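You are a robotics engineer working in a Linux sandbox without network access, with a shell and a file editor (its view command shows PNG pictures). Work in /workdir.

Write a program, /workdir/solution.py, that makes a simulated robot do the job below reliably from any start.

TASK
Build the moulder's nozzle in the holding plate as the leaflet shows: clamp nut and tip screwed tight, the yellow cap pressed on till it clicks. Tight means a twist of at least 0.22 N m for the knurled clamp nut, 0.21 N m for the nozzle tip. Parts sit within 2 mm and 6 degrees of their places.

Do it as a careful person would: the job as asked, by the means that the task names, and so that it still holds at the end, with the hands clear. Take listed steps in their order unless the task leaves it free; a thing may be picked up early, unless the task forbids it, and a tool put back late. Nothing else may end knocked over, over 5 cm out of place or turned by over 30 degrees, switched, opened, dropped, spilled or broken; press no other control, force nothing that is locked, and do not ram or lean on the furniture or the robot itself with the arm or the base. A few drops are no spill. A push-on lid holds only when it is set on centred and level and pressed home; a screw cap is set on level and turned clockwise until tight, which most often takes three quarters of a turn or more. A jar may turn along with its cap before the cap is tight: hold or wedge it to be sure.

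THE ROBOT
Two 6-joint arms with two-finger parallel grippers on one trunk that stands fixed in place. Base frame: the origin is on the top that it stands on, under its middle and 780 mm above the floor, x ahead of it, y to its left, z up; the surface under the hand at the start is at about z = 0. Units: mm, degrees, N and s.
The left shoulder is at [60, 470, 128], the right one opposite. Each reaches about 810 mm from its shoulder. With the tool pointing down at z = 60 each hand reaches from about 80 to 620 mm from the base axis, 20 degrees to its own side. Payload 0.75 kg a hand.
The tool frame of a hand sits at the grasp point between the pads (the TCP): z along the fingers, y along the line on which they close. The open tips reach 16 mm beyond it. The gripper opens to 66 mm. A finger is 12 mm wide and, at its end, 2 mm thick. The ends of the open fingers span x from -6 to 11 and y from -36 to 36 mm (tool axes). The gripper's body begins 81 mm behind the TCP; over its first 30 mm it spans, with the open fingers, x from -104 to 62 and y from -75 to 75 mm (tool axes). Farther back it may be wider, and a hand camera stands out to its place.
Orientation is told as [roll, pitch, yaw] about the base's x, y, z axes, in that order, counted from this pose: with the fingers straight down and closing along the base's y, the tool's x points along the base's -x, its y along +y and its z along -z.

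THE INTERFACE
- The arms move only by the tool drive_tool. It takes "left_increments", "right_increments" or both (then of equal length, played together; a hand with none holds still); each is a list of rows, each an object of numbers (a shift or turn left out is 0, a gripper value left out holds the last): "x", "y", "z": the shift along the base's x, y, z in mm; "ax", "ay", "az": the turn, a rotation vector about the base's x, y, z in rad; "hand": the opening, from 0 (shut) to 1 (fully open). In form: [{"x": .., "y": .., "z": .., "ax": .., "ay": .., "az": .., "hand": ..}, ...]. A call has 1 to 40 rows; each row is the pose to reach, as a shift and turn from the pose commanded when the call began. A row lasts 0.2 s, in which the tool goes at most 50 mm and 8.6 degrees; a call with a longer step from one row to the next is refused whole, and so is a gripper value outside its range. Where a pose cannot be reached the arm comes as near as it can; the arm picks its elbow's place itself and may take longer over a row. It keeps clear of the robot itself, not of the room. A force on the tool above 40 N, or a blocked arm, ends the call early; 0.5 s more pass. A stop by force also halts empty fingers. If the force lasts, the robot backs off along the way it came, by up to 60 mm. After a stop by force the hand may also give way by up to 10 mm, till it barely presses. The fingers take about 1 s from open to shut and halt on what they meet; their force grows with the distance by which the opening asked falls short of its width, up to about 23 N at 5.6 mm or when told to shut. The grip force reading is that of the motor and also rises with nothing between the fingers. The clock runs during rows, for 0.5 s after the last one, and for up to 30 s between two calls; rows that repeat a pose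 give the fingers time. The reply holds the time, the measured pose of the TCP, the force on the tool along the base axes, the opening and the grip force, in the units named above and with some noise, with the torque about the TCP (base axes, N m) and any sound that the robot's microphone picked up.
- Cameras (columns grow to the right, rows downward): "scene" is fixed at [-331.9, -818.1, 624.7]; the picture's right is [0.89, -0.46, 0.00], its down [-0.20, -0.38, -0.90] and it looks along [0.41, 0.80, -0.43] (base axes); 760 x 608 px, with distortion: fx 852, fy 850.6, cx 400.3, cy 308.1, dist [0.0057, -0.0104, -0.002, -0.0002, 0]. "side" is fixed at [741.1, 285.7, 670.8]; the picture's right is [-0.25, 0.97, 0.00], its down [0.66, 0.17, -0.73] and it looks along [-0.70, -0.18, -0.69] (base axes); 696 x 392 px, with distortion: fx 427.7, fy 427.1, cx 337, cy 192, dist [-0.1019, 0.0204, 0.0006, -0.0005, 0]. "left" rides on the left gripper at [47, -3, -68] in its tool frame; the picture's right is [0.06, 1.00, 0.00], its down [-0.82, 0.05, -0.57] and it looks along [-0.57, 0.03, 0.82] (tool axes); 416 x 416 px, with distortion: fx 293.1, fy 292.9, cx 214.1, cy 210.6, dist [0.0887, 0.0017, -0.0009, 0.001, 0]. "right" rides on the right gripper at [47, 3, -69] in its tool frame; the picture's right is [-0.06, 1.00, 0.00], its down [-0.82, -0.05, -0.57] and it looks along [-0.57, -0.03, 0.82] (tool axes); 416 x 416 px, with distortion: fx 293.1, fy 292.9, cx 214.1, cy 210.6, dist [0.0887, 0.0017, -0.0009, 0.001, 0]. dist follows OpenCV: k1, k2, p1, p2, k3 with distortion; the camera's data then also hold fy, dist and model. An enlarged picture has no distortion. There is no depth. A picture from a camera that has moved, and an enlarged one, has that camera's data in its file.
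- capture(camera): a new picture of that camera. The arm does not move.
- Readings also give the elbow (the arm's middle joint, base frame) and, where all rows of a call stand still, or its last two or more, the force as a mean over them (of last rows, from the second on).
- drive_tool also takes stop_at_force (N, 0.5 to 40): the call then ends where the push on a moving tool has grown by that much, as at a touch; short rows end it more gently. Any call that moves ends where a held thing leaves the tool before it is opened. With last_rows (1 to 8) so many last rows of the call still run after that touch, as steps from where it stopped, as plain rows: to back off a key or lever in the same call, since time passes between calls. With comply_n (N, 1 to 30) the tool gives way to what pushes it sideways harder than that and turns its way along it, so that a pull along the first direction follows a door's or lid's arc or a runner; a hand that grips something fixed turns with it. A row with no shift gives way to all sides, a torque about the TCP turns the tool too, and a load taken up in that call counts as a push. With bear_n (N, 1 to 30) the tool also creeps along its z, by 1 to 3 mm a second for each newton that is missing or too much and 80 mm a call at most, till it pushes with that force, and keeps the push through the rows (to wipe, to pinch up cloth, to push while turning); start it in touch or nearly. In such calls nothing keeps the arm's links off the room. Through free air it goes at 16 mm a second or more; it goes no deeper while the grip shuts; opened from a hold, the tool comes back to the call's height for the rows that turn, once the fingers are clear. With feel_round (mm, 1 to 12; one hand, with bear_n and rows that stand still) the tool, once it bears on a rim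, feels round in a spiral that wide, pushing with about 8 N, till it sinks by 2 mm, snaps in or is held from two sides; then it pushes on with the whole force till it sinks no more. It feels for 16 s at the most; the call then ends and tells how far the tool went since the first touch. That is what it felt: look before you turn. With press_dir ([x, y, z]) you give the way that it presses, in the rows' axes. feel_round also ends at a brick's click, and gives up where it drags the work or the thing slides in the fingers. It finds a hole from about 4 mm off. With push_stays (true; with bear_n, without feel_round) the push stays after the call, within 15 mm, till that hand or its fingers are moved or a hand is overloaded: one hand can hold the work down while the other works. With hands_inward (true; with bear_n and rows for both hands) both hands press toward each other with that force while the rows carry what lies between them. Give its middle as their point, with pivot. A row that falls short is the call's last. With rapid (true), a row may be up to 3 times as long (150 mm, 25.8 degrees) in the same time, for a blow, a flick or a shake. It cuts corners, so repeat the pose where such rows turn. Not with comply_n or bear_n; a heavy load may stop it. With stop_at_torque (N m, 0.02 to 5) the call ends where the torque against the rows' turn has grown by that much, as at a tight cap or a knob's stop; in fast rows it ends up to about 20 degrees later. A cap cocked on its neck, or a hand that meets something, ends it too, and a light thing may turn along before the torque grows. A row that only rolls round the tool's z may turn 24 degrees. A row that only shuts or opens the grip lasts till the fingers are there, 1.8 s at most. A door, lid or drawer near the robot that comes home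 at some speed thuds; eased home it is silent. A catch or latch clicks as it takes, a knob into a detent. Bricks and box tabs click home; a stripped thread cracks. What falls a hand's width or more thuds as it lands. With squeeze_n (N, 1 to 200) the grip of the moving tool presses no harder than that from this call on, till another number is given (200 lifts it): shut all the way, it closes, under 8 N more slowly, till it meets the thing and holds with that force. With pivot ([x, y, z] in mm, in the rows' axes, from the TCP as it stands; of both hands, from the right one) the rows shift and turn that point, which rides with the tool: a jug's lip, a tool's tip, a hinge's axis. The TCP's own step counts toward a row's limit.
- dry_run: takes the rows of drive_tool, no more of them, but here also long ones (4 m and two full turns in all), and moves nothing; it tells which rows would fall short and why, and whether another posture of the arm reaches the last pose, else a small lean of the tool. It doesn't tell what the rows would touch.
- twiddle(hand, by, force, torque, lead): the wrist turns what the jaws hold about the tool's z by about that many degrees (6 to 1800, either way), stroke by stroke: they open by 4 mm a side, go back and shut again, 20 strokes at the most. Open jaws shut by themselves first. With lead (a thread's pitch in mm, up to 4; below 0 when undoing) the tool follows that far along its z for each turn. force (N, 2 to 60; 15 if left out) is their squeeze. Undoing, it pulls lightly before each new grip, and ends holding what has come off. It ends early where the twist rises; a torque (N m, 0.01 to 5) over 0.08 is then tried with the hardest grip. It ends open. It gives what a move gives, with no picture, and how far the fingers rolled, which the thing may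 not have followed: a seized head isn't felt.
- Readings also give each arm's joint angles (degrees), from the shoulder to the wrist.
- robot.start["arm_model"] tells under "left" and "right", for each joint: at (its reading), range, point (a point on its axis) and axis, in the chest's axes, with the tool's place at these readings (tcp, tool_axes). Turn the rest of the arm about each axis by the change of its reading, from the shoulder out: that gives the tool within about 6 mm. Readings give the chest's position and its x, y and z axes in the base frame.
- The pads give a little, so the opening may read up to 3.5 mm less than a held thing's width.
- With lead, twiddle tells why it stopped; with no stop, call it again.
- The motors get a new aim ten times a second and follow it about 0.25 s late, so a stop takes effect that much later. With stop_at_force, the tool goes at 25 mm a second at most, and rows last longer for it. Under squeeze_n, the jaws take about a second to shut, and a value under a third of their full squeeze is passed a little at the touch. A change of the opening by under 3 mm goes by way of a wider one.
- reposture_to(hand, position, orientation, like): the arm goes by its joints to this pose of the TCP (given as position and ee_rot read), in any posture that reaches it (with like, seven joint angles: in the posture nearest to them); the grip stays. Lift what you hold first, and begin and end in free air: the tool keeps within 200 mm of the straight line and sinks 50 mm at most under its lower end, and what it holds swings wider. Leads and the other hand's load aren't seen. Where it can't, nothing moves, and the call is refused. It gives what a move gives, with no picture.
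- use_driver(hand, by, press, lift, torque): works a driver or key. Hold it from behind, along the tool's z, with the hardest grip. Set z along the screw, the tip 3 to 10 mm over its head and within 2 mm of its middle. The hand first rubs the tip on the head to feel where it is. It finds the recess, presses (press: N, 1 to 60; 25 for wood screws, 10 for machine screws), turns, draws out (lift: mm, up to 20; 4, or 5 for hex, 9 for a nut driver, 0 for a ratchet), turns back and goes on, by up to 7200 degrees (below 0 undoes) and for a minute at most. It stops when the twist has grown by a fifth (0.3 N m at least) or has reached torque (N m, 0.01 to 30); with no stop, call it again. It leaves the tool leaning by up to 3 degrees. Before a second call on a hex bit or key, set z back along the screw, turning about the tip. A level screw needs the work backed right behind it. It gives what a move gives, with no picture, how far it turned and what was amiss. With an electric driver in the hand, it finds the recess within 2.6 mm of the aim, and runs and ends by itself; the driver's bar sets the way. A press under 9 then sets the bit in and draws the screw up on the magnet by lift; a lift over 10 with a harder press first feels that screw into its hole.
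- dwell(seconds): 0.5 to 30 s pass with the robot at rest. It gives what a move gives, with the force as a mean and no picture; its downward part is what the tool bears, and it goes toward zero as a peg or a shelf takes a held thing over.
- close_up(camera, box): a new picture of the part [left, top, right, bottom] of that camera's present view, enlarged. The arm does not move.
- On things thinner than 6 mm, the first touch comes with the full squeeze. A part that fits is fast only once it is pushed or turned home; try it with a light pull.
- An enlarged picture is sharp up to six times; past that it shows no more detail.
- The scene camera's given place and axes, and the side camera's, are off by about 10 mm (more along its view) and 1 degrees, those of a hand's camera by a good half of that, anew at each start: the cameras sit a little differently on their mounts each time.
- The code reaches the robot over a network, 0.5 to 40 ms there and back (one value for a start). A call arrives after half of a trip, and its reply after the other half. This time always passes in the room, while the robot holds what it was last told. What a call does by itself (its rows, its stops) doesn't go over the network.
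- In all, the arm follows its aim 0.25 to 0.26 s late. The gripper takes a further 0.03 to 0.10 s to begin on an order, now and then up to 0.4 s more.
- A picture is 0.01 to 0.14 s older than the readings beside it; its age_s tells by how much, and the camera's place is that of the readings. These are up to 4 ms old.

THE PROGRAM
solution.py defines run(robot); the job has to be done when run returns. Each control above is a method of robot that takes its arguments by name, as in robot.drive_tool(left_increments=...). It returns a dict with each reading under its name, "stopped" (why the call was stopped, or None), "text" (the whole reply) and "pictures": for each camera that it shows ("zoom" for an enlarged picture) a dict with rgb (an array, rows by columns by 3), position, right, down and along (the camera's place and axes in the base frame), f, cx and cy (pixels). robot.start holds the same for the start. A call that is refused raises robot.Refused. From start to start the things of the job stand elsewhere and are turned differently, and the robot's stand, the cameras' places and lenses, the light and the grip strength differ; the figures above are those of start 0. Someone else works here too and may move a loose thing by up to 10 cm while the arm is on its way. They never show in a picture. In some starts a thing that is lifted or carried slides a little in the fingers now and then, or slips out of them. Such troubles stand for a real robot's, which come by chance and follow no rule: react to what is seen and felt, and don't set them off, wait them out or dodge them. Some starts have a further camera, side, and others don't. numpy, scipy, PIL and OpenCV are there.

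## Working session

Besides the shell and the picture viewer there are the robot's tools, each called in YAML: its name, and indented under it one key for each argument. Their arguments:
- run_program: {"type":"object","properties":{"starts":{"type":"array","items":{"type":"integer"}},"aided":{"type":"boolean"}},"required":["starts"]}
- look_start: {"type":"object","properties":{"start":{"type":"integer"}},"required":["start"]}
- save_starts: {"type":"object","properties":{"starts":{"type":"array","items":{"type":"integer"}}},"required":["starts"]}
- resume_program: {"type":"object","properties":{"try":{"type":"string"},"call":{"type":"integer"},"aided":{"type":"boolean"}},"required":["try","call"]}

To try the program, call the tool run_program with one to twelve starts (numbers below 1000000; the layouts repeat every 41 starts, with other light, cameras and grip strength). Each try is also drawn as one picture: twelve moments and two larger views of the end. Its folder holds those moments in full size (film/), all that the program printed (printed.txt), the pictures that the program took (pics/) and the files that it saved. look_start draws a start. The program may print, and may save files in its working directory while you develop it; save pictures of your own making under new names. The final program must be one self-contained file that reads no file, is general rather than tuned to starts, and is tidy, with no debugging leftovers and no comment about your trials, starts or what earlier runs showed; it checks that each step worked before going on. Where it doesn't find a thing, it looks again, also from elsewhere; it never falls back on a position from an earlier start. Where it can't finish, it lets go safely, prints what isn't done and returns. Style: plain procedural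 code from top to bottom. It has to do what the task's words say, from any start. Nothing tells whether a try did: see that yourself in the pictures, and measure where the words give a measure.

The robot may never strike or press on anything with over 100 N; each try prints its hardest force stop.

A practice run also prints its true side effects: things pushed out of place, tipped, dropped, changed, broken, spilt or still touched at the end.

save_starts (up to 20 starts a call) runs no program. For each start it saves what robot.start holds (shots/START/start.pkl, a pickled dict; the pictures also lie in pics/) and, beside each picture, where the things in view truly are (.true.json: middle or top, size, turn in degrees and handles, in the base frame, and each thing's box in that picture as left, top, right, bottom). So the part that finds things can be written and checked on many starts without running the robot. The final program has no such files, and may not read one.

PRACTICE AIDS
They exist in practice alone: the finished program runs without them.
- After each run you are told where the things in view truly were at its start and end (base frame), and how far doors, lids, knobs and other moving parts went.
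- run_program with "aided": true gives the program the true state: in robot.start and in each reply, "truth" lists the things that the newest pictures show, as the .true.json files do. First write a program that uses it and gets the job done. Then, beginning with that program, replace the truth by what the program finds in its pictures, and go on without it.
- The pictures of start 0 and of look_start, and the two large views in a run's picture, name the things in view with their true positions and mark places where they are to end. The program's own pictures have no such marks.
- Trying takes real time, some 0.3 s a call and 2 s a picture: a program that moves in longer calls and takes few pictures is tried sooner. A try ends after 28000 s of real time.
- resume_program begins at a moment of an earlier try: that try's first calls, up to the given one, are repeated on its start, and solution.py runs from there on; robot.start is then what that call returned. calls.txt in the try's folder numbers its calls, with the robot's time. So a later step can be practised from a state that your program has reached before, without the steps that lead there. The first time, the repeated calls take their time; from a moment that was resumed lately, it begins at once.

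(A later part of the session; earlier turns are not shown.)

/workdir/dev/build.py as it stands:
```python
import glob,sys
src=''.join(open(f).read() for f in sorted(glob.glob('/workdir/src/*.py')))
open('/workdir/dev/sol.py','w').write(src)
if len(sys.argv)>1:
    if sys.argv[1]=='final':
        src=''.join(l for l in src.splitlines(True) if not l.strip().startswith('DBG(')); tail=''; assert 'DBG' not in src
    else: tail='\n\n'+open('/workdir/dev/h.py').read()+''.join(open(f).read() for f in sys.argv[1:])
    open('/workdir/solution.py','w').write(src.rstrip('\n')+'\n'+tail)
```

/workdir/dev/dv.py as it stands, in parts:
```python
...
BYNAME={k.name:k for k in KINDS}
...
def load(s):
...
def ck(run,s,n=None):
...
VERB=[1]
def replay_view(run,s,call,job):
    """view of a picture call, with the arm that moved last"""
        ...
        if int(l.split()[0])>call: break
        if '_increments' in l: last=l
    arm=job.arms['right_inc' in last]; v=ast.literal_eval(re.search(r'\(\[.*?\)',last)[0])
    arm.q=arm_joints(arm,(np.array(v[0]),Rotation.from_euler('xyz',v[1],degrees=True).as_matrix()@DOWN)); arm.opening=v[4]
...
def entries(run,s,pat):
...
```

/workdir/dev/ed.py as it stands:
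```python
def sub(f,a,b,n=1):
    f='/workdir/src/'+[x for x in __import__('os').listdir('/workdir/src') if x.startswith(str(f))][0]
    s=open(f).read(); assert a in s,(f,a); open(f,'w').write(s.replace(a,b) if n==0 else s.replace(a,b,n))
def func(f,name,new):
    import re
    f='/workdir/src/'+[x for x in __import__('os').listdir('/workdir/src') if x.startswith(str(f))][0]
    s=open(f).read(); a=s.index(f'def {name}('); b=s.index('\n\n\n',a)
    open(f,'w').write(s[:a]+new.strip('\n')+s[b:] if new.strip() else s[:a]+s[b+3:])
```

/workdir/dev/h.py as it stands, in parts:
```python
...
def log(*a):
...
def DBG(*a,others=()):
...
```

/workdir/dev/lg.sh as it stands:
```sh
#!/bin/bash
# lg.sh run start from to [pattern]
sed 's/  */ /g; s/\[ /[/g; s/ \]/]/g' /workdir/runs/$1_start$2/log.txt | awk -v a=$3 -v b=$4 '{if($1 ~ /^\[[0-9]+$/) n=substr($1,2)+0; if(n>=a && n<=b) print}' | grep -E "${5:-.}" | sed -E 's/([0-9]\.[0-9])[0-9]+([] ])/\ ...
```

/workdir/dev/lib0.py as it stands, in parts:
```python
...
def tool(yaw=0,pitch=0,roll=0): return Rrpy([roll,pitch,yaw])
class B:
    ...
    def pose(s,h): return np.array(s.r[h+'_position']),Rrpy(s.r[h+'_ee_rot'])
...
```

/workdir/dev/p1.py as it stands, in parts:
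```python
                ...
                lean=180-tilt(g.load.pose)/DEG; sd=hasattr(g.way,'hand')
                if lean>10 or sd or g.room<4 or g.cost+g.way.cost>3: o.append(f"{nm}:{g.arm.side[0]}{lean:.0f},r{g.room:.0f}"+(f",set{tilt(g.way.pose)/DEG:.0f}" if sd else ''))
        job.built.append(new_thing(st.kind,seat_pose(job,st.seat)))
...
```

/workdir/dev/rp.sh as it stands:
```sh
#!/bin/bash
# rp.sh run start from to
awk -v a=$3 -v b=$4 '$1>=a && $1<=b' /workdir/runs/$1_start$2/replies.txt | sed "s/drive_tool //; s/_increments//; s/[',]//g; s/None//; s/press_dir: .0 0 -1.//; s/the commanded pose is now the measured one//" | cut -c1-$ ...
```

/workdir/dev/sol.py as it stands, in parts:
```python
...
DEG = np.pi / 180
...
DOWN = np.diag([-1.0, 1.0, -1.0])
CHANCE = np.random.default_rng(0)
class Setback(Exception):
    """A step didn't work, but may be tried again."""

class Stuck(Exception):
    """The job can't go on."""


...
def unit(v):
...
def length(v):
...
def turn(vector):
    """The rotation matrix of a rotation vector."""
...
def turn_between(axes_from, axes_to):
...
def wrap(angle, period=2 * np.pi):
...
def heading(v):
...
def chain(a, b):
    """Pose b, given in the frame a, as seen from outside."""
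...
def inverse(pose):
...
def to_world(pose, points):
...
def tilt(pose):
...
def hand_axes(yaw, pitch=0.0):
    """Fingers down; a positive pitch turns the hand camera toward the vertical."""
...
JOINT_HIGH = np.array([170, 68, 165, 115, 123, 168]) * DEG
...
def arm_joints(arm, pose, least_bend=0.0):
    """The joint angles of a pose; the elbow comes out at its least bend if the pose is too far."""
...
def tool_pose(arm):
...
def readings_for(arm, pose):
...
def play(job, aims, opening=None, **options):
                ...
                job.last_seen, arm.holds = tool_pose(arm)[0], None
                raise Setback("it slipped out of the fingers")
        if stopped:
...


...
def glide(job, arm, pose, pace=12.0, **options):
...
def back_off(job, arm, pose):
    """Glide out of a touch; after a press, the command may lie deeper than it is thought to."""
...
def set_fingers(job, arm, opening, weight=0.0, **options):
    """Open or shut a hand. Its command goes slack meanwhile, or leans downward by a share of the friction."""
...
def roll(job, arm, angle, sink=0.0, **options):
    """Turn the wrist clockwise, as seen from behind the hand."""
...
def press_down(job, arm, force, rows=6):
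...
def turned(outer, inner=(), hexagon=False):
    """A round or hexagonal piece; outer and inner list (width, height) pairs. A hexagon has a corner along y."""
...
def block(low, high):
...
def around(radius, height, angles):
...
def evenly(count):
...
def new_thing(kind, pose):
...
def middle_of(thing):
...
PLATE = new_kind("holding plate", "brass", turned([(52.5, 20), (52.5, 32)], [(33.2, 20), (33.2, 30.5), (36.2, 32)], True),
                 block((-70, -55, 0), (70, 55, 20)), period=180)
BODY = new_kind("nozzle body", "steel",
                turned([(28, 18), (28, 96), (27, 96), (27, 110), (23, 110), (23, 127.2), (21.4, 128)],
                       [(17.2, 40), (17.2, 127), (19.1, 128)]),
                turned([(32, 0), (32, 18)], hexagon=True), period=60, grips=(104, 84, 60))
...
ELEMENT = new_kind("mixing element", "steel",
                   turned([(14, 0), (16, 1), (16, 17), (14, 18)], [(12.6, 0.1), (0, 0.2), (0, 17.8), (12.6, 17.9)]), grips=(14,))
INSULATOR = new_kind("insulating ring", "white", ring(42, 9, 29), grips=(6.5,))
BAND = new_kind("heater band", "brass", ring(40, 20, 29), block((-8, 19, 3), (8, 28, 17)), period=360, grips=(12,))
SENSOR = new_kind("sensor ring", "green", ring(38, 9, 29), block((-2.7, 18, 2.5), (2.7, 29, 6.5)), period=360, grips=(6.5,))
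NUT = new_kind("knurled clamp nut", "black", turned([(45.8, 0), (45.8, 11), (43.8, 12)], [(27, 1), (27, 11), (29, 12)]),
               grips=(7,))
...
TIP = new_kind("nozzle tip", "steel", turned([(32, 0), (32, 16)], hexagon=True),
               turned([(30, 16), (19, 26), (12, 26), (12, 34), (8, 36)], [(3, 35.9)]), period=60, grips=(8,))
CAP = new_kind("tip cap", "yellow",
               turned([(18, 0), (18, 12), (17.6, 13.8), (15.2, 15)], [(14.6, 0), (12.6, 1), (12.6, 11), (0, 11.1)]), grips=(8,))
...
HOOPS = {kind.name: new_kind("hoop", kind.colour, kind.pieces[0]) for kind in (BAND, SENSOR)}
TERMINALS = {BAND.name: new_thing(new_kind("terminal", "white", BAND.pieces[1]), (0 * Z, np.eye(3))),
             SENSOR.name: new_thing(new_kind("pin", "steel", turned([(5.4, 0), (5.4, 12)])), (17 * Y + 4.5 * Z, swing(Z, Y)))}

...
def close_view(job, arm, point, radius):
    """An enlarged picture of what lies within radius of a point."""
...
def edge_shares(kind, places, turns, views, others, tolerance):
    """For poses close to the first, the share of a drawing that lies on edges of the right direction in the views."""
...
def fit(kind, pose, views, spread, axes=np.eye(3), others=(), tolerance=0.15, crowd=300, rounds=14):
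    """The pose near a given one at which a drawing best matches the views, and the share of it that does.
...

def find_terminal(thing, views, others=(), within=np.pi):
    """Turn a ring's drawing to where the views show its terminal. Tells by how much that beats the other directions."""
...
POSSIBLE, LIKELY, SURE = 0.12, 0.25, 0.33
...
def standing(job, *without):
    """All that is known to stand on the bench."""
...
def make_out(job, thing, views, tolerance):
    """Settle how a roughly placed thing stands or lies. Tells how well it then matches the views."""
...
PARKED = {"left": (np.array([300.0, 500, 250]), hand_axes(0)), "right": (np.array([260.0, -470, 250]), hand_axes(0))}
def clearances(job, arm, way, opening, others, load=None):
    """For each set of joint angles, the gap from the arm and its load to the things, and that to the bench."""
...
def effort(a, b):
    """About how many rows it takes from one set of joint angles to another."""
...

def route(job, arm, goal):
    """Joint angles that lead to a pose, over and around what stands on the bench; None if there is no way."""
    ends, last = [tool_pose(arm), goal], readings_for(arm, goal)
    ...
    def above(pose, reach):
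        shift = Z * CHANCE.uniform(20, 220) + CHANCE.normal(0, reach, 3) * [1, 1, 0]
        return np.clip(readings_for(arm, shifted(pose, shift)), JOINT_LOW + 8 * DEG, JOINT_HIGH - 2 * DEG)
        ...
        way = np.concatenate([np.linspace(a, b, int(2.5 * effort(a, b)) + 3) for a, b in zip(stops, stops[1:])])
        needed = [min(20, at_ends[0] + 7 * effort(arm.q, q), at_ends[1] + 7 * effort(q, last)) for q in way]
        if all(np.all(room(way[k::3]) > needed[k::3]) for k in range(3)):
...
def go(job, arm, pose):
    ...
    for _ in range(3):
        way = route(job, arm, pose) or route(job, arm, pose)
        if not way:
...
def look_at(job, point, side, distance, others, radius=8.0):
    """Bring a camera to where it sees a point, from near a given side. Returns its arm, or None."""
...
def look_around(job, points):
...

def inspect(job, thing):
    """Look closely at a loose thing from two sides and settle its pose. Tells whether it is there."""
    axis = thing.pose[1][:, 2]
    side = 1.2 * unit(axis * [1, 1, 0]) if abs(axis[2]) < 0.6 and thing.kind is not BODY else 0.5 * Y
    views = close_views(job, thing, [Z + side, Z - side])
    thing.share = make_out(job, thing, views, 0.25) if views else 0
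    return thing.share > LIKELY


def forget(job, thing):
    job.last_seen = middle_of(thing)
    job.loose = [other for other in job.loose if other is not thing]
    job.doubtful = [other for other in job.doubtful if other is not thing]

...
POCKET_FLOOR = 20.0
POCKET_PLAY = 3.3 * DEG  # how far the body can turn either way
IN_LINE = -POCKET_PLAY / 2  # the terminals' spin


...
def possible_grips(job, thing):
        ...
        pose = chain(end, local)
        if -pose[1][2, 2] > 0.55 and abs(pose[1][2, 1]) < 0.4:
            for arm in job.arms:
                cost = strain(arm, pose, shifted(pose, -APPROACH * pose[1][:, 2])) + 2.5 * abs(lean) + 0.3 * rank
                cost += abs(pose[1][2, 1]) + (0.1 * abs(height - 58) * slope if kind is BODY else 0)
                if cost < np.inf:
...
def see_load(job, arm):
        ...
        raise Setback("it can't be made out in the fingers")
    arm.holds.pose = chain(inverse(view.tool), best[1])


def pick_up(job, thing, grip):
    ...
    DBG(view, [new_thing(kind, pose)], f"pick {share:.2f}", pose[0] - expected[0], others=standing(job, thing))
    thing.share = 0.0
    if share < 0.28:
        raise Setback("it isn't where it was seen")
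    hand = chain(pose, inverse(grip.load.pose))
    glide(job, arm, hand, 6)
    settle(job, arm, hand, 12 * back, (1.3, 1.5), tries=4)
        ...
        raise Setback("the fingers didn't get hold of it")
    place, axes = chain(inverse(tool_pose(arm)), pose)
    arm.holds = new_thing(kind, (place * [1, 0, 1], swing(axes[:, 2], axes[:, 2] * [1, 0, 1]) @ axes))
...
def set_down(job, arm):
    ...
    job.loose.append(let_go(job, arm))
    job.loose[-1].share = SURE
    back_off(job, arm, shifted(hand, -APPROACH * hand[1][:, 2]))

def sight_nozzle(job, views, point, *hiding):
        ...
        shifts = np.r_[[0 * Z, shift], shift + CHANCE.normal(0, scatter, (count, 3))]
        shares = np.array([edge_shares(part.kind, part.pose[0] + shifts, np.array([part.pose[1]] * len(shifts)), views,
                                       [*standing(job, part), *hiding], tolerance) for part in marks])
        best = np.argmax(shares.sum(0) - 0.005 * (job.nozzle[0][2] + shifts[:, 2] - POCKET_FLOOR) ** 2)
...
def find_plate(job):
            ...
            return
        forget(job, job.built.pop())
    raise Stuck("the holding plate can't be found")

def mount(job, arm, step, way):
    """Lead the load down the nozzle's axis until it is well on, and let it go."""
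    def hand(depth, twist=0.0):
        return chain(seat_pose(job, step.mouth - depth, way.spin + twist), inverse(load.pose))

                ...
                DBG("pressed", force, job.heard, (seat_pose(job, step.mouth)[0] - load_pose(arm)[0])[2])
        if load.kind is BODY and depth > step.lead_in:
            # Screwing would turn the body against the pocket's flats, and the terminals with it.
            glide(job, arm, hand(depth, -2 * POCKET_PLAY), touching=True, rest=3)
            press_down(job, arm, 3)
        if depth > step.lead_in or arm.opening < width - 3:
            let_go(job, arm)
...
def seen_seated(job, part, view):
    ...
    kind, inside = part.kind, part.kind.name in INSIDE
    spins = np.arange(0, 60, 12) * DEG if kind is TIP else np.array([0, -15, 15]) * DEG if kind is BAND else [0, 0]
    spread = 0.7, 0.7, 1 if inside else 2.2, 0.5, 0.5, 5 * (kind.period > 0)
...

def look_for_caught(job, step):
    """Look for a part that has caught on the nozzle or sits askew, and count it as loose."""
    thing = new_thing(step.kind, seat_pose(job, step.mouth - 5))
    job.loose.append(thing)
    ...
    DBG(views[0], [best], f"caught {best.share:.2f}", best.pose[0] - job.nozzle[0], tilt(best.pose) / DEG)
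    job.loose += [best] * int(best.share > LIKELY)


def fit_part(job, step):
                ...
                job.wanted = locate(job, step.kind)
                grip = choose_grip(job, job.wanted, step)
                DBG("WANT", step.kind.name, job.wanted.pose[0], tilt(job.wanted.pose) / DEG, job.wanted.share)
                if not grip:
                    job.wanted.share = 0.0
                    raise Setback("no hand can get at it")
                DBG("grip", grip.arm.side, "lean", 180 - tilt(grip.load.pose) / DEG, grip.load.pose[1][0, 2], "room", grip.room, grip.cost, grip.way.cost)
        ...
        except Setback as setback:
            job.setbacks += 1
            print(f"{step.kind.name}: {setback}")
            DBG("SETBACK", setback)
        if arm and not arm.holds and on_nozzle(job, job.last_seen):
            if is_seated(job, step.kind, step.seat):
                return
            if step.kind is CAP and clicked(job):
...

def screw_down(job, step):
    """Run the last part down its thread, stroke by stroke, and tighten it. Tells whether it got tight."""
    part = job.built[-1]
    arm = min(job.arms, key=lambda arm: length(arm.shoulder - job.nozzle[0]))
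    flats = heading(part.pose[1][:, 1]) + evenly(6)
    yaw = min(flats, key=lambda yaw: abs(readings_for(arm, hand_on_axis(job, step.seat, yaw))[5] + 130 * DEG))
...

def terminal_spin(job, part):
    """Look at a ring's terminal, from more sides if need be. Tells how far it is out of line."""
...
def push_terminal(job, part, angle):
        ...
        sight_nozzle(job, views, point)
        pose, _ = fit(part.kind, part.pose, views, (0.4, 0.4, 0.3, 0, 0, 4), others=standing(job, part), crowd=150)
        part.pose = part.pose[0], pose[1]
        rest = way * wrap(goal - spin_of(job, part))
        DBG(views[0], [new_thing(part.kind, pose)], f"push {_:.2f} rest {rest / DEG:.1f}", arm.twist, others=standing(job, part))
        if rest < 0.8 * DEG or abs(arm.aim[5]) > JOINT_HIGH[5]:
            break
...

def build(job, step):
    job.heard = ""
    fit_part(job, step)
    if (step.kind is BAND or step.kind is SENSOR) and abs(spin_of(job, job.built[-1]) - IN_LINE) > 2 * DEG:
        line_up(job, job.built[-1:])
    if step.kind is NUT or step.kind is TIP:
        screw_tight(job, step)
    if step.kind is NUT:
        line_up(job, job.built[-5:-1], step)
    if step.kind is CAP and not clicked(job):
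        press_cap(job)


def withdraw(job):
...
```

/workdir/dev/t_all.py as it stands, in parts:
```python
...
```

```bash
cd /workdir/dev; cat > x.py <<'E'
from ed import *
sub(15,"block((-8, 19, 3), (8, 28, 17))","block((-8, 19, 3), (8, 29, 17))")
sub(15,"block((-2.7, 18, 2.5), (2.7, 29, 6.5))","block((-2.8, 18, 2.5), (2.8, 30, 6.5))")
sub(15,"turned([(5.4, 0), (5.4, 12)])","turned([(6, 0), (6, 13)])")
func(25,'find_terminal','''
def find_terminal(thing, views, others=()):
    """Turn a ring's drawing to where the views show its terminal. Tells whether they show it plainly."""
    terminal, others = TERMINALS[thing.kind.name], [new_thing(HOOPS[thing.kind.name], thing.pose), *others]
    spins = wrap((np.arange(0, 360, 15)[:, None] + np.r_[0:15, -15:0] / 2).ravel() * DEG)
    turns = thing.pose[1] @ Rotation.from_rotvec(np.outer(spins, Z)).as_matrix()
    shares = np.concatenate([edge_shares(terminal.kind, *chain((thing.pose[0], sector), terminal.pose), views, others, 0.45)
                             for sector in np.split(turns, 24)]) - 0.12 * np.minimum(abs(spins), 0.5)
    best = shares.argmax()
    plain = shares[best] > shares[abs(wrap(spins - spins[best])) > 7 * DEG].max() + 0.08
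    if plain:
        thing.pose = thing.pose[0], turns[best]
    return plain
''')
# moving
sub(50,'''def route(job, arm, goal):
    """Joint angles that lead to a pose, over and around what stands on the bench; None if there is no way."""''','''def route(job, arm, goal, narrow):
    """Joint angles that lead to a pose, over and around what stands on the bench; None if there is no way.

    narrow tells for how many rows at either end the way may stay as close to things as that end is."""''')
sub(50,"shift = Z * CHANCE.uniform(20, 220) + CHANCE","shift = unit(Z - CHANCE.uniform(0, narrow) * pose[1][:, 2]) * CHANCE.uniform(20, 220) + CHANCE")
sub(50,"needed = [min(20, at_ends[0] + 7 * effort(arm.q, q), at_ends[1] + 7 * effort(q, last)) for q in way]",
"needed = np.minimum(20, (at_ends + 7 * np.maximum(np.c_[effort(way, arm.q), effort(way, last)] - narrow, 0)).min(1))")
sub(50,"way = route(job, arm, pose) or route(job, arm, pose)","way = route(job, arm, pose, 0) or route(job, arm, pose, 1.5) or route(job, arm, pose, 3.5)")
# looking
func(55,'inspect','''
def inspect(job, thing):
    """Look closely at a loose thing from two sides and settle its pose. Tells how well it matches."""
    axis = thing.pose[1][:, 2]
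    side = 1.2 * unit(axis * [1, 1, 0]) if abs(axis[2]) < 0.6 and thing.kind is not BODY else 0.5 * Y
    views = close_views(job, thing, [Z + side, Z - side])
    thing.share = make_out(job, thing, views, 0.25) if views else 0
    DBG("inspect", thing.kind.name, thing.share, middle_of(thing), tilt(thing.pose) / DEG)
    return thing.share
''')
sub(55,"    job.last_seen = middle_of(thing)\n","")
func(55,'locate','''
def search_near(job, point):
    take_stock(job, look_around(job, point * [1, 1, 0] + around(60, 10, evenly(4))))


def search_all_over(job):
    sweep = [(x, y * way, 10) for x, way in ((220, 1), (80, -1), (-90, 1)) for y in range(-300, 301, 120)]
    take_stock(job, look_around(job, to_world(job.mats.pose, sweep + CHANCE.uniform(-30, 30, 3) * [1, 1, 0])))


def locate(job, kind):
    """A loose thing of a kind. Where one has gone, look around that place; if none is known, look all over the bench."""
    for search in range(6):
        gone = None
        for thing in sorted((thing for thing in job.loose + job.doubtful if thing.kind is kind),
                            key=lambda thing: tilt(thing.pose) / 4 - thing.share + CHANCE.uniform(0, 0.1 * job.setbacks)):
            likely, place = thing.share > (SURE if kind is ELEMENT else LIKELY), middle_of(thing)
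            forget(job, thing)
            job.loose.append(thing)
            if (likely and tilt(thing.pose) < 10 * DEG and not job.setbacks) or \\
                    inspect(job, thing) > (0.43 if kind is ELEMENT else SURE) - 0.02 * search:
                put_upright(job, thing)
                return thing
            forget(job, thing)
            if likely:
                gone = place
                break
        if gone is None:
            search_all_over(job)
        else:
            search_near(job, gone)
    raise Stuck(f"the {kind.name} can't be found")
''')
sub(10,'''class Stuck(''','''class Lost(Setback):
    """A part isn't where it should be."""


class Stuck(''')
sub(10,'raise Setback("it slipped','raise Lost("it slipped')
# planning
sub(60,'''POCKET_PLAY = 3.3 * DEG  # how far the body can turn either way
IN_LINE = -POCKET_PLAY / 2  # the terminals' spin
''','''POCKET_PLAY = 3.0 * DEG  # tightening turns the body, and the rings with it, by this much
IN_LINE = POCKET_PLAY / 2  # the terminals' spin before that
''')
sub(60,"        if -pose[1][2, 2] > 0.55 and abs(pose[1][2, 1]) < 0.4:","        terminal = axes[1] if kind.name in TERMINALS else X\n        if -pose[1][2, 2] > 0.55 and abs(pose[1][2, 1]) < 0.4 and abs(terminal[1]) < 0.75:")
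sub(60,"cost += abs(pose[1][2, 1]) + (0.1","cost += abs(pose[1][2, 1]) + 0.3 * length(terminal - X) + (0.1")
# handling
sub(70,'''    arm.holds.pose = chain(inverse(view.tool), best[1])
''','''    seen = new_thing(kind, best[1])
    if kind.name in TERMINALS:
        find_terminal(seen, [view])
        DBG(view, [seen], "terminal", turn_between(best[1][1], seen.pose[1])[2] / DEG)
    arm.holds.pose = chain(inverse(view.tool), seen.pose)
''')
sub(70,'''    thing.share = 0.0
    if share < 0.28:
        raise Setback("it isn't where it was seen")
    hand = chain(pose, inverse(grip.load.pose))
''','''    job.last_seen, thing.pose, hand = middle_of(thing), pose, chain(pose, inverse(grip.load.pose))
    if share < max(0.4 - 0.04 * job.setbacks, 0.28):
        forget(job, thing)
        raise Lost("it isn't where it was seen")
    if kind.name in TERMINALS and find_terminal(thing, [view], standing(job, thing)) and abs(thing.pose[1][:, 1] @ hand[1][:, 1]) > 0.8:
        raise Setback("its terminal is in a finger's way")
''')
sub(70,"place, axes = chain(inverse(tool_pose(arm)), pose)","place, axes = chain(inverse(tool_pose(arm)), thing.pose)")
sub(70,'''    job.loose[-1].share = SURE
''','''    job.loose[-1].share = 1.0
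''')
sub(70,'''    def hand(depth, twist=0.0):
        return chain(seat_pose(job, step.mouth - depth, way.spin + twist), inverse(load.pose))''','''    def hand(depth):
        return chain(seat_pose(job, step.mouth - depth, way.spin), inverse(load.pose))''')
sub(70,'''        if load.kind is BODY and depth > step.lead_in:
            # Screwing would turn the body against the pocket's flats, and the terminals with it.
            glide(job, arm, hand(depth, -2 * POCKET_PLAY), touching=True, rest=3)
            press_down(job, arm, 3)
''','')
sub(70,"spins = np.arange(0, 60, 12) * DEG if kind is TIP else np.array([0, -15, 15]) * DEG if kind is BAND else [0, 0]","spins = np.arange(0, 60, 12) * DEG if kind is TIP else [0, 0]")
sub(70,'''    forget(job, thing)
    options = [new''','''    forget(job, thing)
    if not views:
        return
    options = [new''')
sub(70,'''                    job.wanted.share = 0.0
''','')
sub(70,'''            DBG("SETBACK", setback)
''','''            DBG("SETBACK", setback)
            if isinstance(setback, Lost) and not on_nozzle(job, job.last_seen):
                search_near(job, job.last_seen)
''')
# fastening
func(80,'terminal_spin','''
def slacken(job, step):
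    """Undo the clamp nut by a third of a turn."""
    arm, opening = nearest_arm(job), grip_width(step.kind) + 16
    yaw = min(evenly(12), key=lambda yaw: abs(readings_for(arm, hand_on_axis(job, step.seat, yaw))[5] - 60 * DEG))
    come_down(job, arm, step.seat - THREAD_LENGTH + 4.5, yaw, opening)
    set_fingers(job, arm, 0, squeeze_n=200)
    roll(job, arm, -120 * DEG)
    set_fingers(job, arm, opening)
    back_off(job, arm, over_nozzle(job, arm, tool_pose(arm)))


def rings_of(job):
    return [part for part in job.built if part.kind.name in TERMINALS]


def terminal_spins(job):
    """Look at the rings' terminals, from more sides if need be. Tells the spin of each."""
    unseen = rings_of(job)
    for angle in (0, 0.7, 2.1, -2.1):
        point = np.mean([middle_of(part) for part in unseen], 0)
        arm = look_at(job, point, Z + turn(Z * angle) @ job.nozzle[1][:, 1], 140, job.fixed)
        if arm:
            views = [close_view(job, arm, point, 50)]
            sight_nozzle(job, views, point)
            unseen = [part for part in unseen if not find_terminal(part, views, standing(job, part))]
            DBG(views[0], rings_of(job), "spins", np.array([spin_of(job, part) for part in rings_of(job)]) / DEG, len(unseen), others=job.built)
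        if not unseen:
            break
    return np.array([spin_of(job, part) for part in rings_of(job)])
''')
sub(80,'''def screw_down(''','''def nearest_arm(job):
    return min(job.arms, key=lambda arm: length(arm.shoulder - job.nozzle[0]))


def screw_down(''')
sub(80,'''    part = job.built[-1]
    arm = min(job.arms, key=lambda arm: length(arm.shoulder - job.nozzle[0]))
''','''    arm, part = nearest_arm(job), job.built[-1]
''')
sub(80,'''        pose, _ = fit(part.kind, part.pose, views, (0.4, 0.4, 0.3, 0, 0, 4), others=standing(job, part), crowd=150)
        part.pose = part.pose[0], pose[1]
''','''        seen = find_terminal(part, views, standing(job, part))
''')
sub(80,'''[new_thing(part.kind, pose)], f"push {_:.2f} rest {rest / DEG:.1f}", arm.twist,''','''[part], f"push {seen} rest {rest / DEG:.1f}", arm.twist, tool_pose(arm)[0] - hand_on_axis(job, height, yaw)[0],''')
sub(80,"if rest < 0.8 * DEG or abs(arm.aim[5]) > JOINT_HIGH[5]:","if rest < 0.8 * DEG or abs(arm.aim[5]) > JOINT_HIGH[5] or abs(arm.twist) > 0.2:")
sub(80,"        seen = find_terminal(part, views, standing(job, part))\n","        find_terminal(part, views, standing(job, part))\n")
sub(80,"push {seen} rest","push {find_terminal(new_thing(part.kind, part.pose), views, standing(job, part))} rest")
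func(80,'line_up','''
def line_up(job, spin):
    """Bring the terminals of the loose rings to a spin, from the lowest up."""
    for attempt in range(6):
        offs = terminal_spins(job) - spin
        astray = np.flatnonzero(abs(offs) > (2.2 + 0.15 * attempt) * DEG)
        if not len(astray):
            return
        push_terminal(job, rings_of(job)[astray[0]], np.clip(-offs[astray[0]], -120 * DEG, 120 * DEG))


def clamp_rings(job, step):
    """Screw the clamp nut tight with the terminals along the plate's short axis. They are turned only while it is slack."""
    screw_tight(job, step)
    for attempt in range(3):
        offs = terminal_spins(job) - (IN_LINE - POCKET_PLAY)
        if abs(offs).max() < 3.9 * DEG:
            return
        if attempt < 2:
            slacken(job, step)
            line_up(job, np.median(terminal_spins(job) - offs))
            screw_tight(job, step)
    print("The terminals aren't quite in line.")
''')
func(80,'build','''
def build(job, step):
    job.heard = ""
    fit_part(job, step)
    if step.kind.name in TERMINALS:
        line_up(job, IN_LINE)
    if step.kind is NUT:
        clamp_rings(job, step)
    if step.kind is TIP:
        screw_tight(job, step)
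    if step.kind is CAP and not clicked(job):
        press_cap(job)
''')
E
python3 x.py; python3 build.py; grep -n "last_seen" ../src/*; python3 names.py sol.py 2>&1 | head -5
```

```text
../src/10_arm.py:219:                job.last_seen, arm.holds = tool_pose(arm)[0], None
../src/70_handling.py:49:    job.last_seen, thing.pose, hand = middle_of(thing), pose, chain(pose, inverse(grip.load.pose))
../src/70_handling.py:75:    job.last_seen, arm.holds = middle_of(thing), None
../src/70_handling.py:253:            if isinstance(setback, Lost) and not on_nozzle(job, job.last_seen):
../src/70_handling.py:254:                search_near(job, job.last_seen)
../src/70_handling.py:255:        if arm and not arm.holds and on_nozzle(job, job.last_seen):
../src/80_fastening.py:255:                          built=[], loose=[], doubtful=[], wanted=None, setbacks=0, last_seen=np.array([280.0, 50, 0]))
unused follow rest
unused straight_way arm
unused edge_distances edges
unused edge_distances runs
unused find_terminal views
```

```bash
cd /workdir/dev; cat > x.py <<'E'
from ed import *
sub(70,"job.last_seen, thing.pose, hand = middle_of(thing), pose, chain(","thing.pose, hand = pose, chain(")
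sub(70,'''                grip = choose_grip(job, job.wanted, step)
''','''                job.last_seen, grip = middle_of(job.wanted), choose_grip(job, job.wanted, step)
''')
sub(70,'''        forget(job, job.built.pop())
''','''        search_near(job, job.built.pop().pose[0])
''')
sub(70,'''    job.loose += [best] * int(best.share > LIKELY)
''','''    if best.share > LIKELY:
        best.share = 1.0
        job.loose.append(best)
''')
sub(70,'''                return
            look_for_caught(job, step)
''','''                return
            job.setbacks += 1
            look_for_caught(job, step)
''')
sub(80,"last_seen=np.array([280.0, 50, 0]))","last_seen=None)")
E
python3 x.py; python3 build.py; ./lg.sh 024 12 0 999 | tail -12;  ./lg.sh 024 18 0 999 "NO VIEW|depth|grip l|grip r"; ./rp.sh 024 21 52 57 200; ./lg.sh 024 21 40 60
```

```text
 ~~~~~^^^^^^^^^^^^^^^
 File "solution.py", line 1727, in build
 fit_part(job, step)
 ~~~~~~~~^^^^^^^^^^^
 File "solution.py", line 1511, in fit_part
 look_for_caught(job, step)
 ~~~~~~~~~~~~~~~^^^^^^^^^^^
 File "solution.py", line 1473, in look_for_caught
 DBG(views[0], [best], f"caught {best.share:.2f}", best.pose[0] - job.nozzle[0], tilt(best.pose) / DEG)
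 ~~~~~^^^
IndexError: list index out of range
[80 164s] END cpu 186.61
[48 107s] grip right lean 54.0 0.81 room 8.41 3.5 1.08
[66 135s] depth 11.6 0.0 
[71 142s] NO VIEW [285.9 200.85 69.44] 5
[71 142s] NO VIEW [285.9 200.85 69.44] 5
[71 142s] NO VIEW [285.9 200.85 69.44] 5
[71 142s] NO VIEW [285.9 200.85 89.24] 5
[71 142s] NO VIEW [285.9 200.85 89.24] 5
52 110.5 {right: 18} ([282.1 105.8 160.3] [1.5 -17.1 73.8] [-4.0 -10.3 -6.5] [0.07 0.05 0.07] 25.6)  []
55 112.0 {right: 5} ([282.8 106.4 138.8] [4.2 -17.8 73.0] [-6.0 -14.6 -2.2] [0.2 -0.01 0.01] 25.6) stopped in row 3 (right hand): the force on the tool passed its limit at 40 N (the readings are from 
56 113.5 {right: 5} ([281.8 104.8 138.8] [4.0 -18.6 72.9] [2.8 9.3 -4.8] [0.19 -0.03 -0.03] 25.6)  [stops so far: 1 the hardest at 40 N]
57 115.1 {right: 5} ([282.4 106.8 153.9] [3.7 -19.2 73.5] [6.2 14.3 -0.3] [-0.13 0.15 0.01] 25.6)  [stops so far: 1 the hardest at 40 N]
[40 87s] CHECKPOINT nozzle body
[42 90s] nozzle r [0.7] [-0.7 -0.6 -0.48] -0.48
[42 90s] WANT nozzle body [230.71 -93.37 8.] 0.0 0.33
[42 90s] grip right lean 18.0 -0.31 room 9.0 0.93 0.81
[45 97s] pick 0.66 [0.36 -0.5 -0.2]
[48 103s] grip miss [-0.8 -0.3 -0.1]
[51 106s] load 0.71 k0 [-0.79 0.4 0.3] [-0.2 0.2 0.0] 25.6
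[53 110s] load 0.76 k0 [0.62 -0.1 -0.4] [0.2 0.1 0.5] 25.6
[54 110s] nozzle r [0.7] [1.06 2.1 0.36] -0.12
[57 115s] settled [0.33 0.39 3.4] 0.92
[58 117s] down 12.0 [-0.24 -0.63 -11.9] 0.21
[59 119s] depth 11.98 0.0 
```

```bash
cd /workdir/dev; cat > q12.py <<'E'
from dv import *
for s in (12,18):
    job=ck('024',s,60); c=max(int(l.split()[0]) for l in open(f'/workdir/runs/024_start{s}/replies.txt'))
    l=[l for l in open(f'/workdir/runs/024_start{s}/replies.txt') if '_increments' in l][-1]
    arm=job.arms['right_inc' in l]; v=ast.literal_eval(re.search(r'\(\[.*?\)',l)[0])
    arm.q=arm_joints(arm,(np.array(v[0]),Rotation.from_euler('xyz',v[1],degrees=True).as_matrix()@DOWN)); arm.opening=v[4]
    pl=[t for t in job.loose if t.kind is PLATE][0]; job.loose=[t for t in job.loose if t.kind is not BODY]
    p=np.array(eval(re.sub(r'(\d\.?) +',r'\1,',re.search(r'NO VIEW (\[.*?\])',open(f'/workdir/runs/024_start{s}/log.txt').read())[1]))); p[2]-=51.2
    job.loose.append(new_thing(BODY,(p,np.eye(3))))
    print(s,v,clearances(job,arm,[arm.q],arm.opening,standing(job)))
    for n in (0,1.5,3.5):
        t0=time.time(); print(n,[len(route(job,arm,PARKED[arm.side],n) or []) for _ in range(4)],(time.time()-t0)/4)
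E
python3 q12.py; cat > q13.py <<'E'
from dv import *
VERB[0]=0; ims=[]
for run,ss in (('024',(2,7,8,11,13,15,21,28,30)),):
 for s in ss:
  out=[]
  for c,cur,l in list(entries(run,s,r'\] spin '))[:9]:
    job=ck(run,s,c); k=len(job.built)-1; st=STEPS[k]; job.built.append(new_thing(st.kind,seat_pose(job,st.seat-6*(st.kind is NUT))))
    v=replay_view(run,s,c,job); R=rings_of(job)
    if not sight_nozzle(job,[v],middle_of(R[len(R)//2])): continue
    ok=[find_terminal(p,[v],standing(job,p)) for p in R]
    out.append(f"({l.split()[-1]}):"+','.join(f"{spin_of(job,p)/DEG:.0f}" if o else '?' for p,o in zip(R,ok)))
  print(run,s,*out)
E
python3 q13.py
```

```text
12 ([275.4, 0.6, 113.7], [1.8, 32.5, 152.1], [3.8, 16.2, 0.5], [-0.25, 0.03, -0.12], 41.8) (array([6.35]), array([22.]))
0 [0, 0, 0, 0] 1.2803442478179932
1.5 [26, 28, 27, 26] 0.08936542272567749
3.5 [26, 31, 25, 25] 0.10561519861221313
18 ([291.7, 180.5, 110.3], [-0.8, 52.4, -129.3], [2.5, 14.1, -1.8], [-0.12, 0.06, -0.11], 42.3) (array([6.36]), array([22.]))
0 [0, 0, 0, 0] 1.361118197441101
1.5 [37, 37, 37, 36] 0.10674101114273071
3.5 [36, 36, 36, 36] 0.09844142198562622
024 2 (-1.4):-2,-0 (-2.1):-2,-2,-1 (-4.6):-4,-5,-5,-1 (-4.4):-4,-5,-5,-1 (-4.8):-2,-2,-4,? (-2.4):?,-4,-5,-1
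024 7 (-4.7):-4 (-3.6):-4 (88.2):-4,-0,-3,90 (-15.2):-3,-0,-4,-15 (-1.2):?,-1,-4,0 (-6.2):-6,-5,-7,-2 (-4.7):-3,-2,-6,-1 (-3.0):-4,-3,-6,-1 (-5.1):-4,-3,-6,-0
024 8 (-2.2):-1,-1 (-5.0):0,-2,-3 (5.5):-0,-2,9 (-3.7):1,-16,-5 (-1.4):-2,-17,-7,-3 (-18.4):-1,-17,-6,-3 (1.1):0,-15,-5,-1 (-15.3):0,-16,-5,-2 (-2.0):-3,-22,?,-4
024 11 (-0.8):0 (-0.0):-1,-0 (0.5):-1,-0,-5,0 (-4.0):-3,-2,-8,-3 (-3.0):-1,-0,-7,-1 (3.3):-3,-3,-8,-3 (7.4):?,-0,?,? (-5.0):-5,-4,-9,-4
024 13 (-1.2):-2,-1,-2 (-5.7):-6,-5,-5,-5 (-5.3):-4,-2,-3,-3 (-4.6):-5,-3,-3,-3 (-2.6):-5,-3,-3,-3 (-3.5):-5,-3,-3,-3 (-3.4):?,-3,-4,-4
024 15 (-6.1):-6 (-2.9):-2 (-4.9):-4,-4 (1.2):-3,2 (-2.0):-3,-2 (5.3):-3,-2,-5 (-17.5):-2,-2,-18 (1.3):-3,-2,-2 (-11.9):-2,-3,-5
024 21 (-4.0):-1,-5 (-1.8):-1,-1 (10.8):-1,-2,11 (-4.7):-1,-2,-5 (-1.7):-1,-2,-1 (-12.0):-2,-2,-1,-11 (-1.3):?,-2,-1,0 (-4.0):-3,-4,-3,-5 (-4.9):-4,-4,-4,-5
024 28 (-7.6):-0,-0,0,-7 (-0.8):-1,-1,-0,0 (-2.6):-2,-2,-2,-2 (-4.2):-2,-2,-2,-2 (-3.2):-2,-2,-3,-2 (-2.7):-2,-3,?,-2
024 30 (-5.7):-3,-4,-7 (-3.7):-3,-4,-4 (-10.4):-10,-10,?,6 (-8.8):-8,-7,-10,10 (-9.1):-9,-8,-10,? (-8.7):-7,-5,-9,12 (-7.7):-7,-5,-8,12 (-7.9):-6,-3,-7,14 (-6.5):-6,-2,-5,14
```

```bash
cd /workdir/dev; cat > x.py <<'E'
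from ed import *
sub(70,'''        shares = np.array([edge_shares(part.kind, part.pose[0] + shifts, np.array([part.pose[1]] * len(shifts)), views,
                                       [*standing(job, part), *hiding], tolerance) for part in marks])''','''        shares = np.array([edge_shares(HOOPS.get(part.kind.name, part.kind), part.pose[0] + shifts,
                                       np.array([part.pose[1]] * len(shifts)), views, [*standing(job, part), *hiding], tolerance)
                           for part in marks])''')
E
python3 x.py; python3 build.py; python3 q13.py; cat > q14.py <<'E'
from dv import *
VERB[0]=0; ims=[]
for run,ss in (('024',(2,7,8,11,13,15,21,28,30)),):
 for s in ss:
  out=[]
  for c,cur,l in entries(run,s,r'\] load '):
    if cur not in TERMINALS: continue
    job=ck(run,s,c); v=replay_view(run,s,c,job); k=BYNAME[cur]; best=[]
    for lean in (0,9,-9,18,-18):
        axes=hand_axes(0,lean*DEG); pose=chain(v.tool,inverse((Z*k.grips[0]-axes@PAD,axes)))
        best.append(fit(HOOPS[cur],pose,[v],(1.5,1,1.5,2,4,0),v.tool[1],tolerance=.12))
        if best[-1][1]>.65: break
    pose,sh=max(best,key=lambda e:e[1])
    th=new_thing(k,pose); ok=find_terminal(th,[v]); out.append(f"{cur[0]}{heading(th.pose[1][:,1]@v.tool[1])/DEG:.1f}" if ok else cur[0]+'?')
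  print(s,*out)
E
python3 q14.py
```

```text
024 2 (-1.4):-2,-0 (-2.1):-2,-2,-1 (-4.6):-4,-5,-5,-1 (-4.4):-4,-5,-5,-1 (-4.8):-3,-3,?,1 (-2.4):?,-5,-5,-1
024 7 (-4.7):-4 (-3.6):-4 (88.2):-3,0,-2,90 (-15.2):-3,-0,-5,-15 (-1.2):?,-1,-4,0 (-6.2):-7,-5,-7,-2 (-4.7):-5,-3,-7,-1 (-3.0):-4,-3,-6,-1 (-5.1):-4,-2,-6,-0
024 8 (-2.2):-1,-1 (-5.0):0,-2,-3 (5.5):-0,-2,9 (-3.7):1,-15,-4 (-1.4):-2,-17,-6,-3 (-18.4):-2,-21,-8,-4 (1.1):-0,-16,-6,-2 (-15.3):2,-14,-4,-0 (-2.0):-2,-19,-8,-4
024 11 (-0.8):0 (-0.0):-1,-0 (0.5):-1,-0,-5,0 (-4.0):-3,-3,-9,-3 (-3.0):-3,-2,-8,-3 (3.3):-3,-3,-8,-4 (7.4):?,3,?,? (-5.0):-5,-4,-9,-4
024 13 (-1.2):-2,-2,-2 (-5.7):-5,-5,-5,-5 (-5.3):-5,-3,-4,-4 (-4.6):-5,-3,-3,-3 (-2.6):-5,-3,-3,-3 (-3.5):-5,-3,-3,-4 (-3.4):?,-3,-3,-4
024 15 (-6.1):-6 (-2.9):-2 (-4.9):-6,-3 (1.2):-3,2 (-2.0):-3,-2 (5.3):-3,-2,-5 (-17.5):-2,-2,-18 (1.3):-3,-2,-2 (-11.9):-3,-3,-6
024 21 (-4.0):-1,-5 (-1.8):-1,-1 (10.8):-1,-2,11 (-4.7):-1,-2,-5 (-1.7):-1,-2,-0 (-12.0):-2,-2,-1,-11 (-1.3):?,-2,-1,0 (-4.0):-4,-5,-4,-6 (-4.9):-4,-4,-5,-5
024 28 (-7.6):-0,-0,0,-7 (-0.8):-1,-1,-0,0 (-2.6):-3,-3,-3,-3 (-4.2):-3,-3,-3,-3 (-3.2):-3,-2,-3,-3 (-2.7):-2,-2,?,-2
024 30 (-5.7):-3,-4,-7 (-3.7):-3,-3,-4 (-10.4):-9,-10,-13,7 (-8.8):-8,-7,-10,10 (-9.1):-8,-7,-10,? (-8.7):-7,-5,-9,11 (-7.7):-8,-5,-9,11 (-7.9):-7,-4,-8,13 (-6.5):-6,-2,-5,14
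2 h29.5 h29.5 h-30.3 h-29.8 s134.5 s135.0 h30.5 h30.5
7 h-1.0 h-0.5 h150.7 h? s134.2 s? h? h?
8 h? h? h150.2 h? s134.7 s60.3 h150.2 h?
11 h150.6 h? h-146.0 h-146.0 s135.1 s132.2 h150.2 h?
13 h-165.0 h-164.5 h-164.5 h-164.0 s-165.0 s-165.0 h163.0 h162.0
15 h? h? h150.1 h? s135.1 s? h150.6 h?
21 h29.5 h29.5 h150.0 h150.5 s? s? h149.5 h155.5
28 h149.2 h? h150.7 h? s135.1 s134.7 h150.1 h?
30 h150.5 h151.0 h-163.0 h-163.0 s-160.7 s-160.8 h-163.0 h-162.5
```

```bash
cd /workdir/dev; cat > x.py <<'E'
from ed import *
sub(60,"0.3 * length(terminal - X)","0.6 * length(terminal - X)")
E
python3 x.py; python3 build.py; sed -i 's/                if lean>10 or sd/                if st.kind.name in TERMINALS: o.append(f"t{heading(g.load.pose[1][:,1])\/DEG:.0f}")\n                if lean>10 or sd/' p1.py; (python3 p1.py 1 4 8 9 10 12 15 > a.txt &  python3 p1.py 1 18 26 31 32 34 38 > b.txt; wait; cat a.txt b.txt)
cat > t_h.py <<'E'
UNTIL=15
_wm,_lu=way_to_mount,line_up
def way_to_mount(job,arm,load,step):
    w=_wm(job,arm,load,step)
    if w and load.kind is SENSOR: w.spin+={26:-9,31:12}.get(start_no(),0)*DEG
    if w and step is STEPS[10]: w.spin+={10:10}.get(start_no(),0)*DEG
    return w
def line_up(job,spin):
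    if start_no() in(26,10) and job.built[-1].kind is not NUT and len(rings_of(job))>2: return terminal_spins(job)
    return _lu(job,spin)
E
cd ..; python3 dev/build.py dev/t_all.py dev/t_h.py; python3 dev/names.py solution.py | grep -v unused
```

```text
4 ele@90:r36,r9 t-0 t-0 t132 sen:l27,r5,set0 t-0 cop@25:r54,r5 17s
8 t31 ban:l18,r8 t-30 t-15 t-15 18s
9 t-0 t-0 t-0 t-0 16s
10 ele:r18,r9 t-0 t30 t-0 t15 14s
12 bod@91:r36,r8 t-0 t-0 t-0 t15 cop@25:r54,r6 15s
15 bod@12:r27,r7 t-0 t-0 t-0 t-0 15s
18 bod@37:r63,r8 t30 t-0 t-0 t-0 13s
26 fil:l18,r9 ele:l18,r9 t-0 t-0 t-0 t15 cap:l27,r9 15s
31 ele:r27,r9 t-0 t-0 t-0 t-150 tip:r27,r8 15s
32 ele@90:r45,r9 t8 t-0 t-0 t-0 cop:l18,r9 cap:l27,r9 15s
34 fil@90:r45,r5,set0 t-0 t15 t-0 t-0 15s
38 ele@90:r45,r9 t30 t15 t-0 t-0 13s
```

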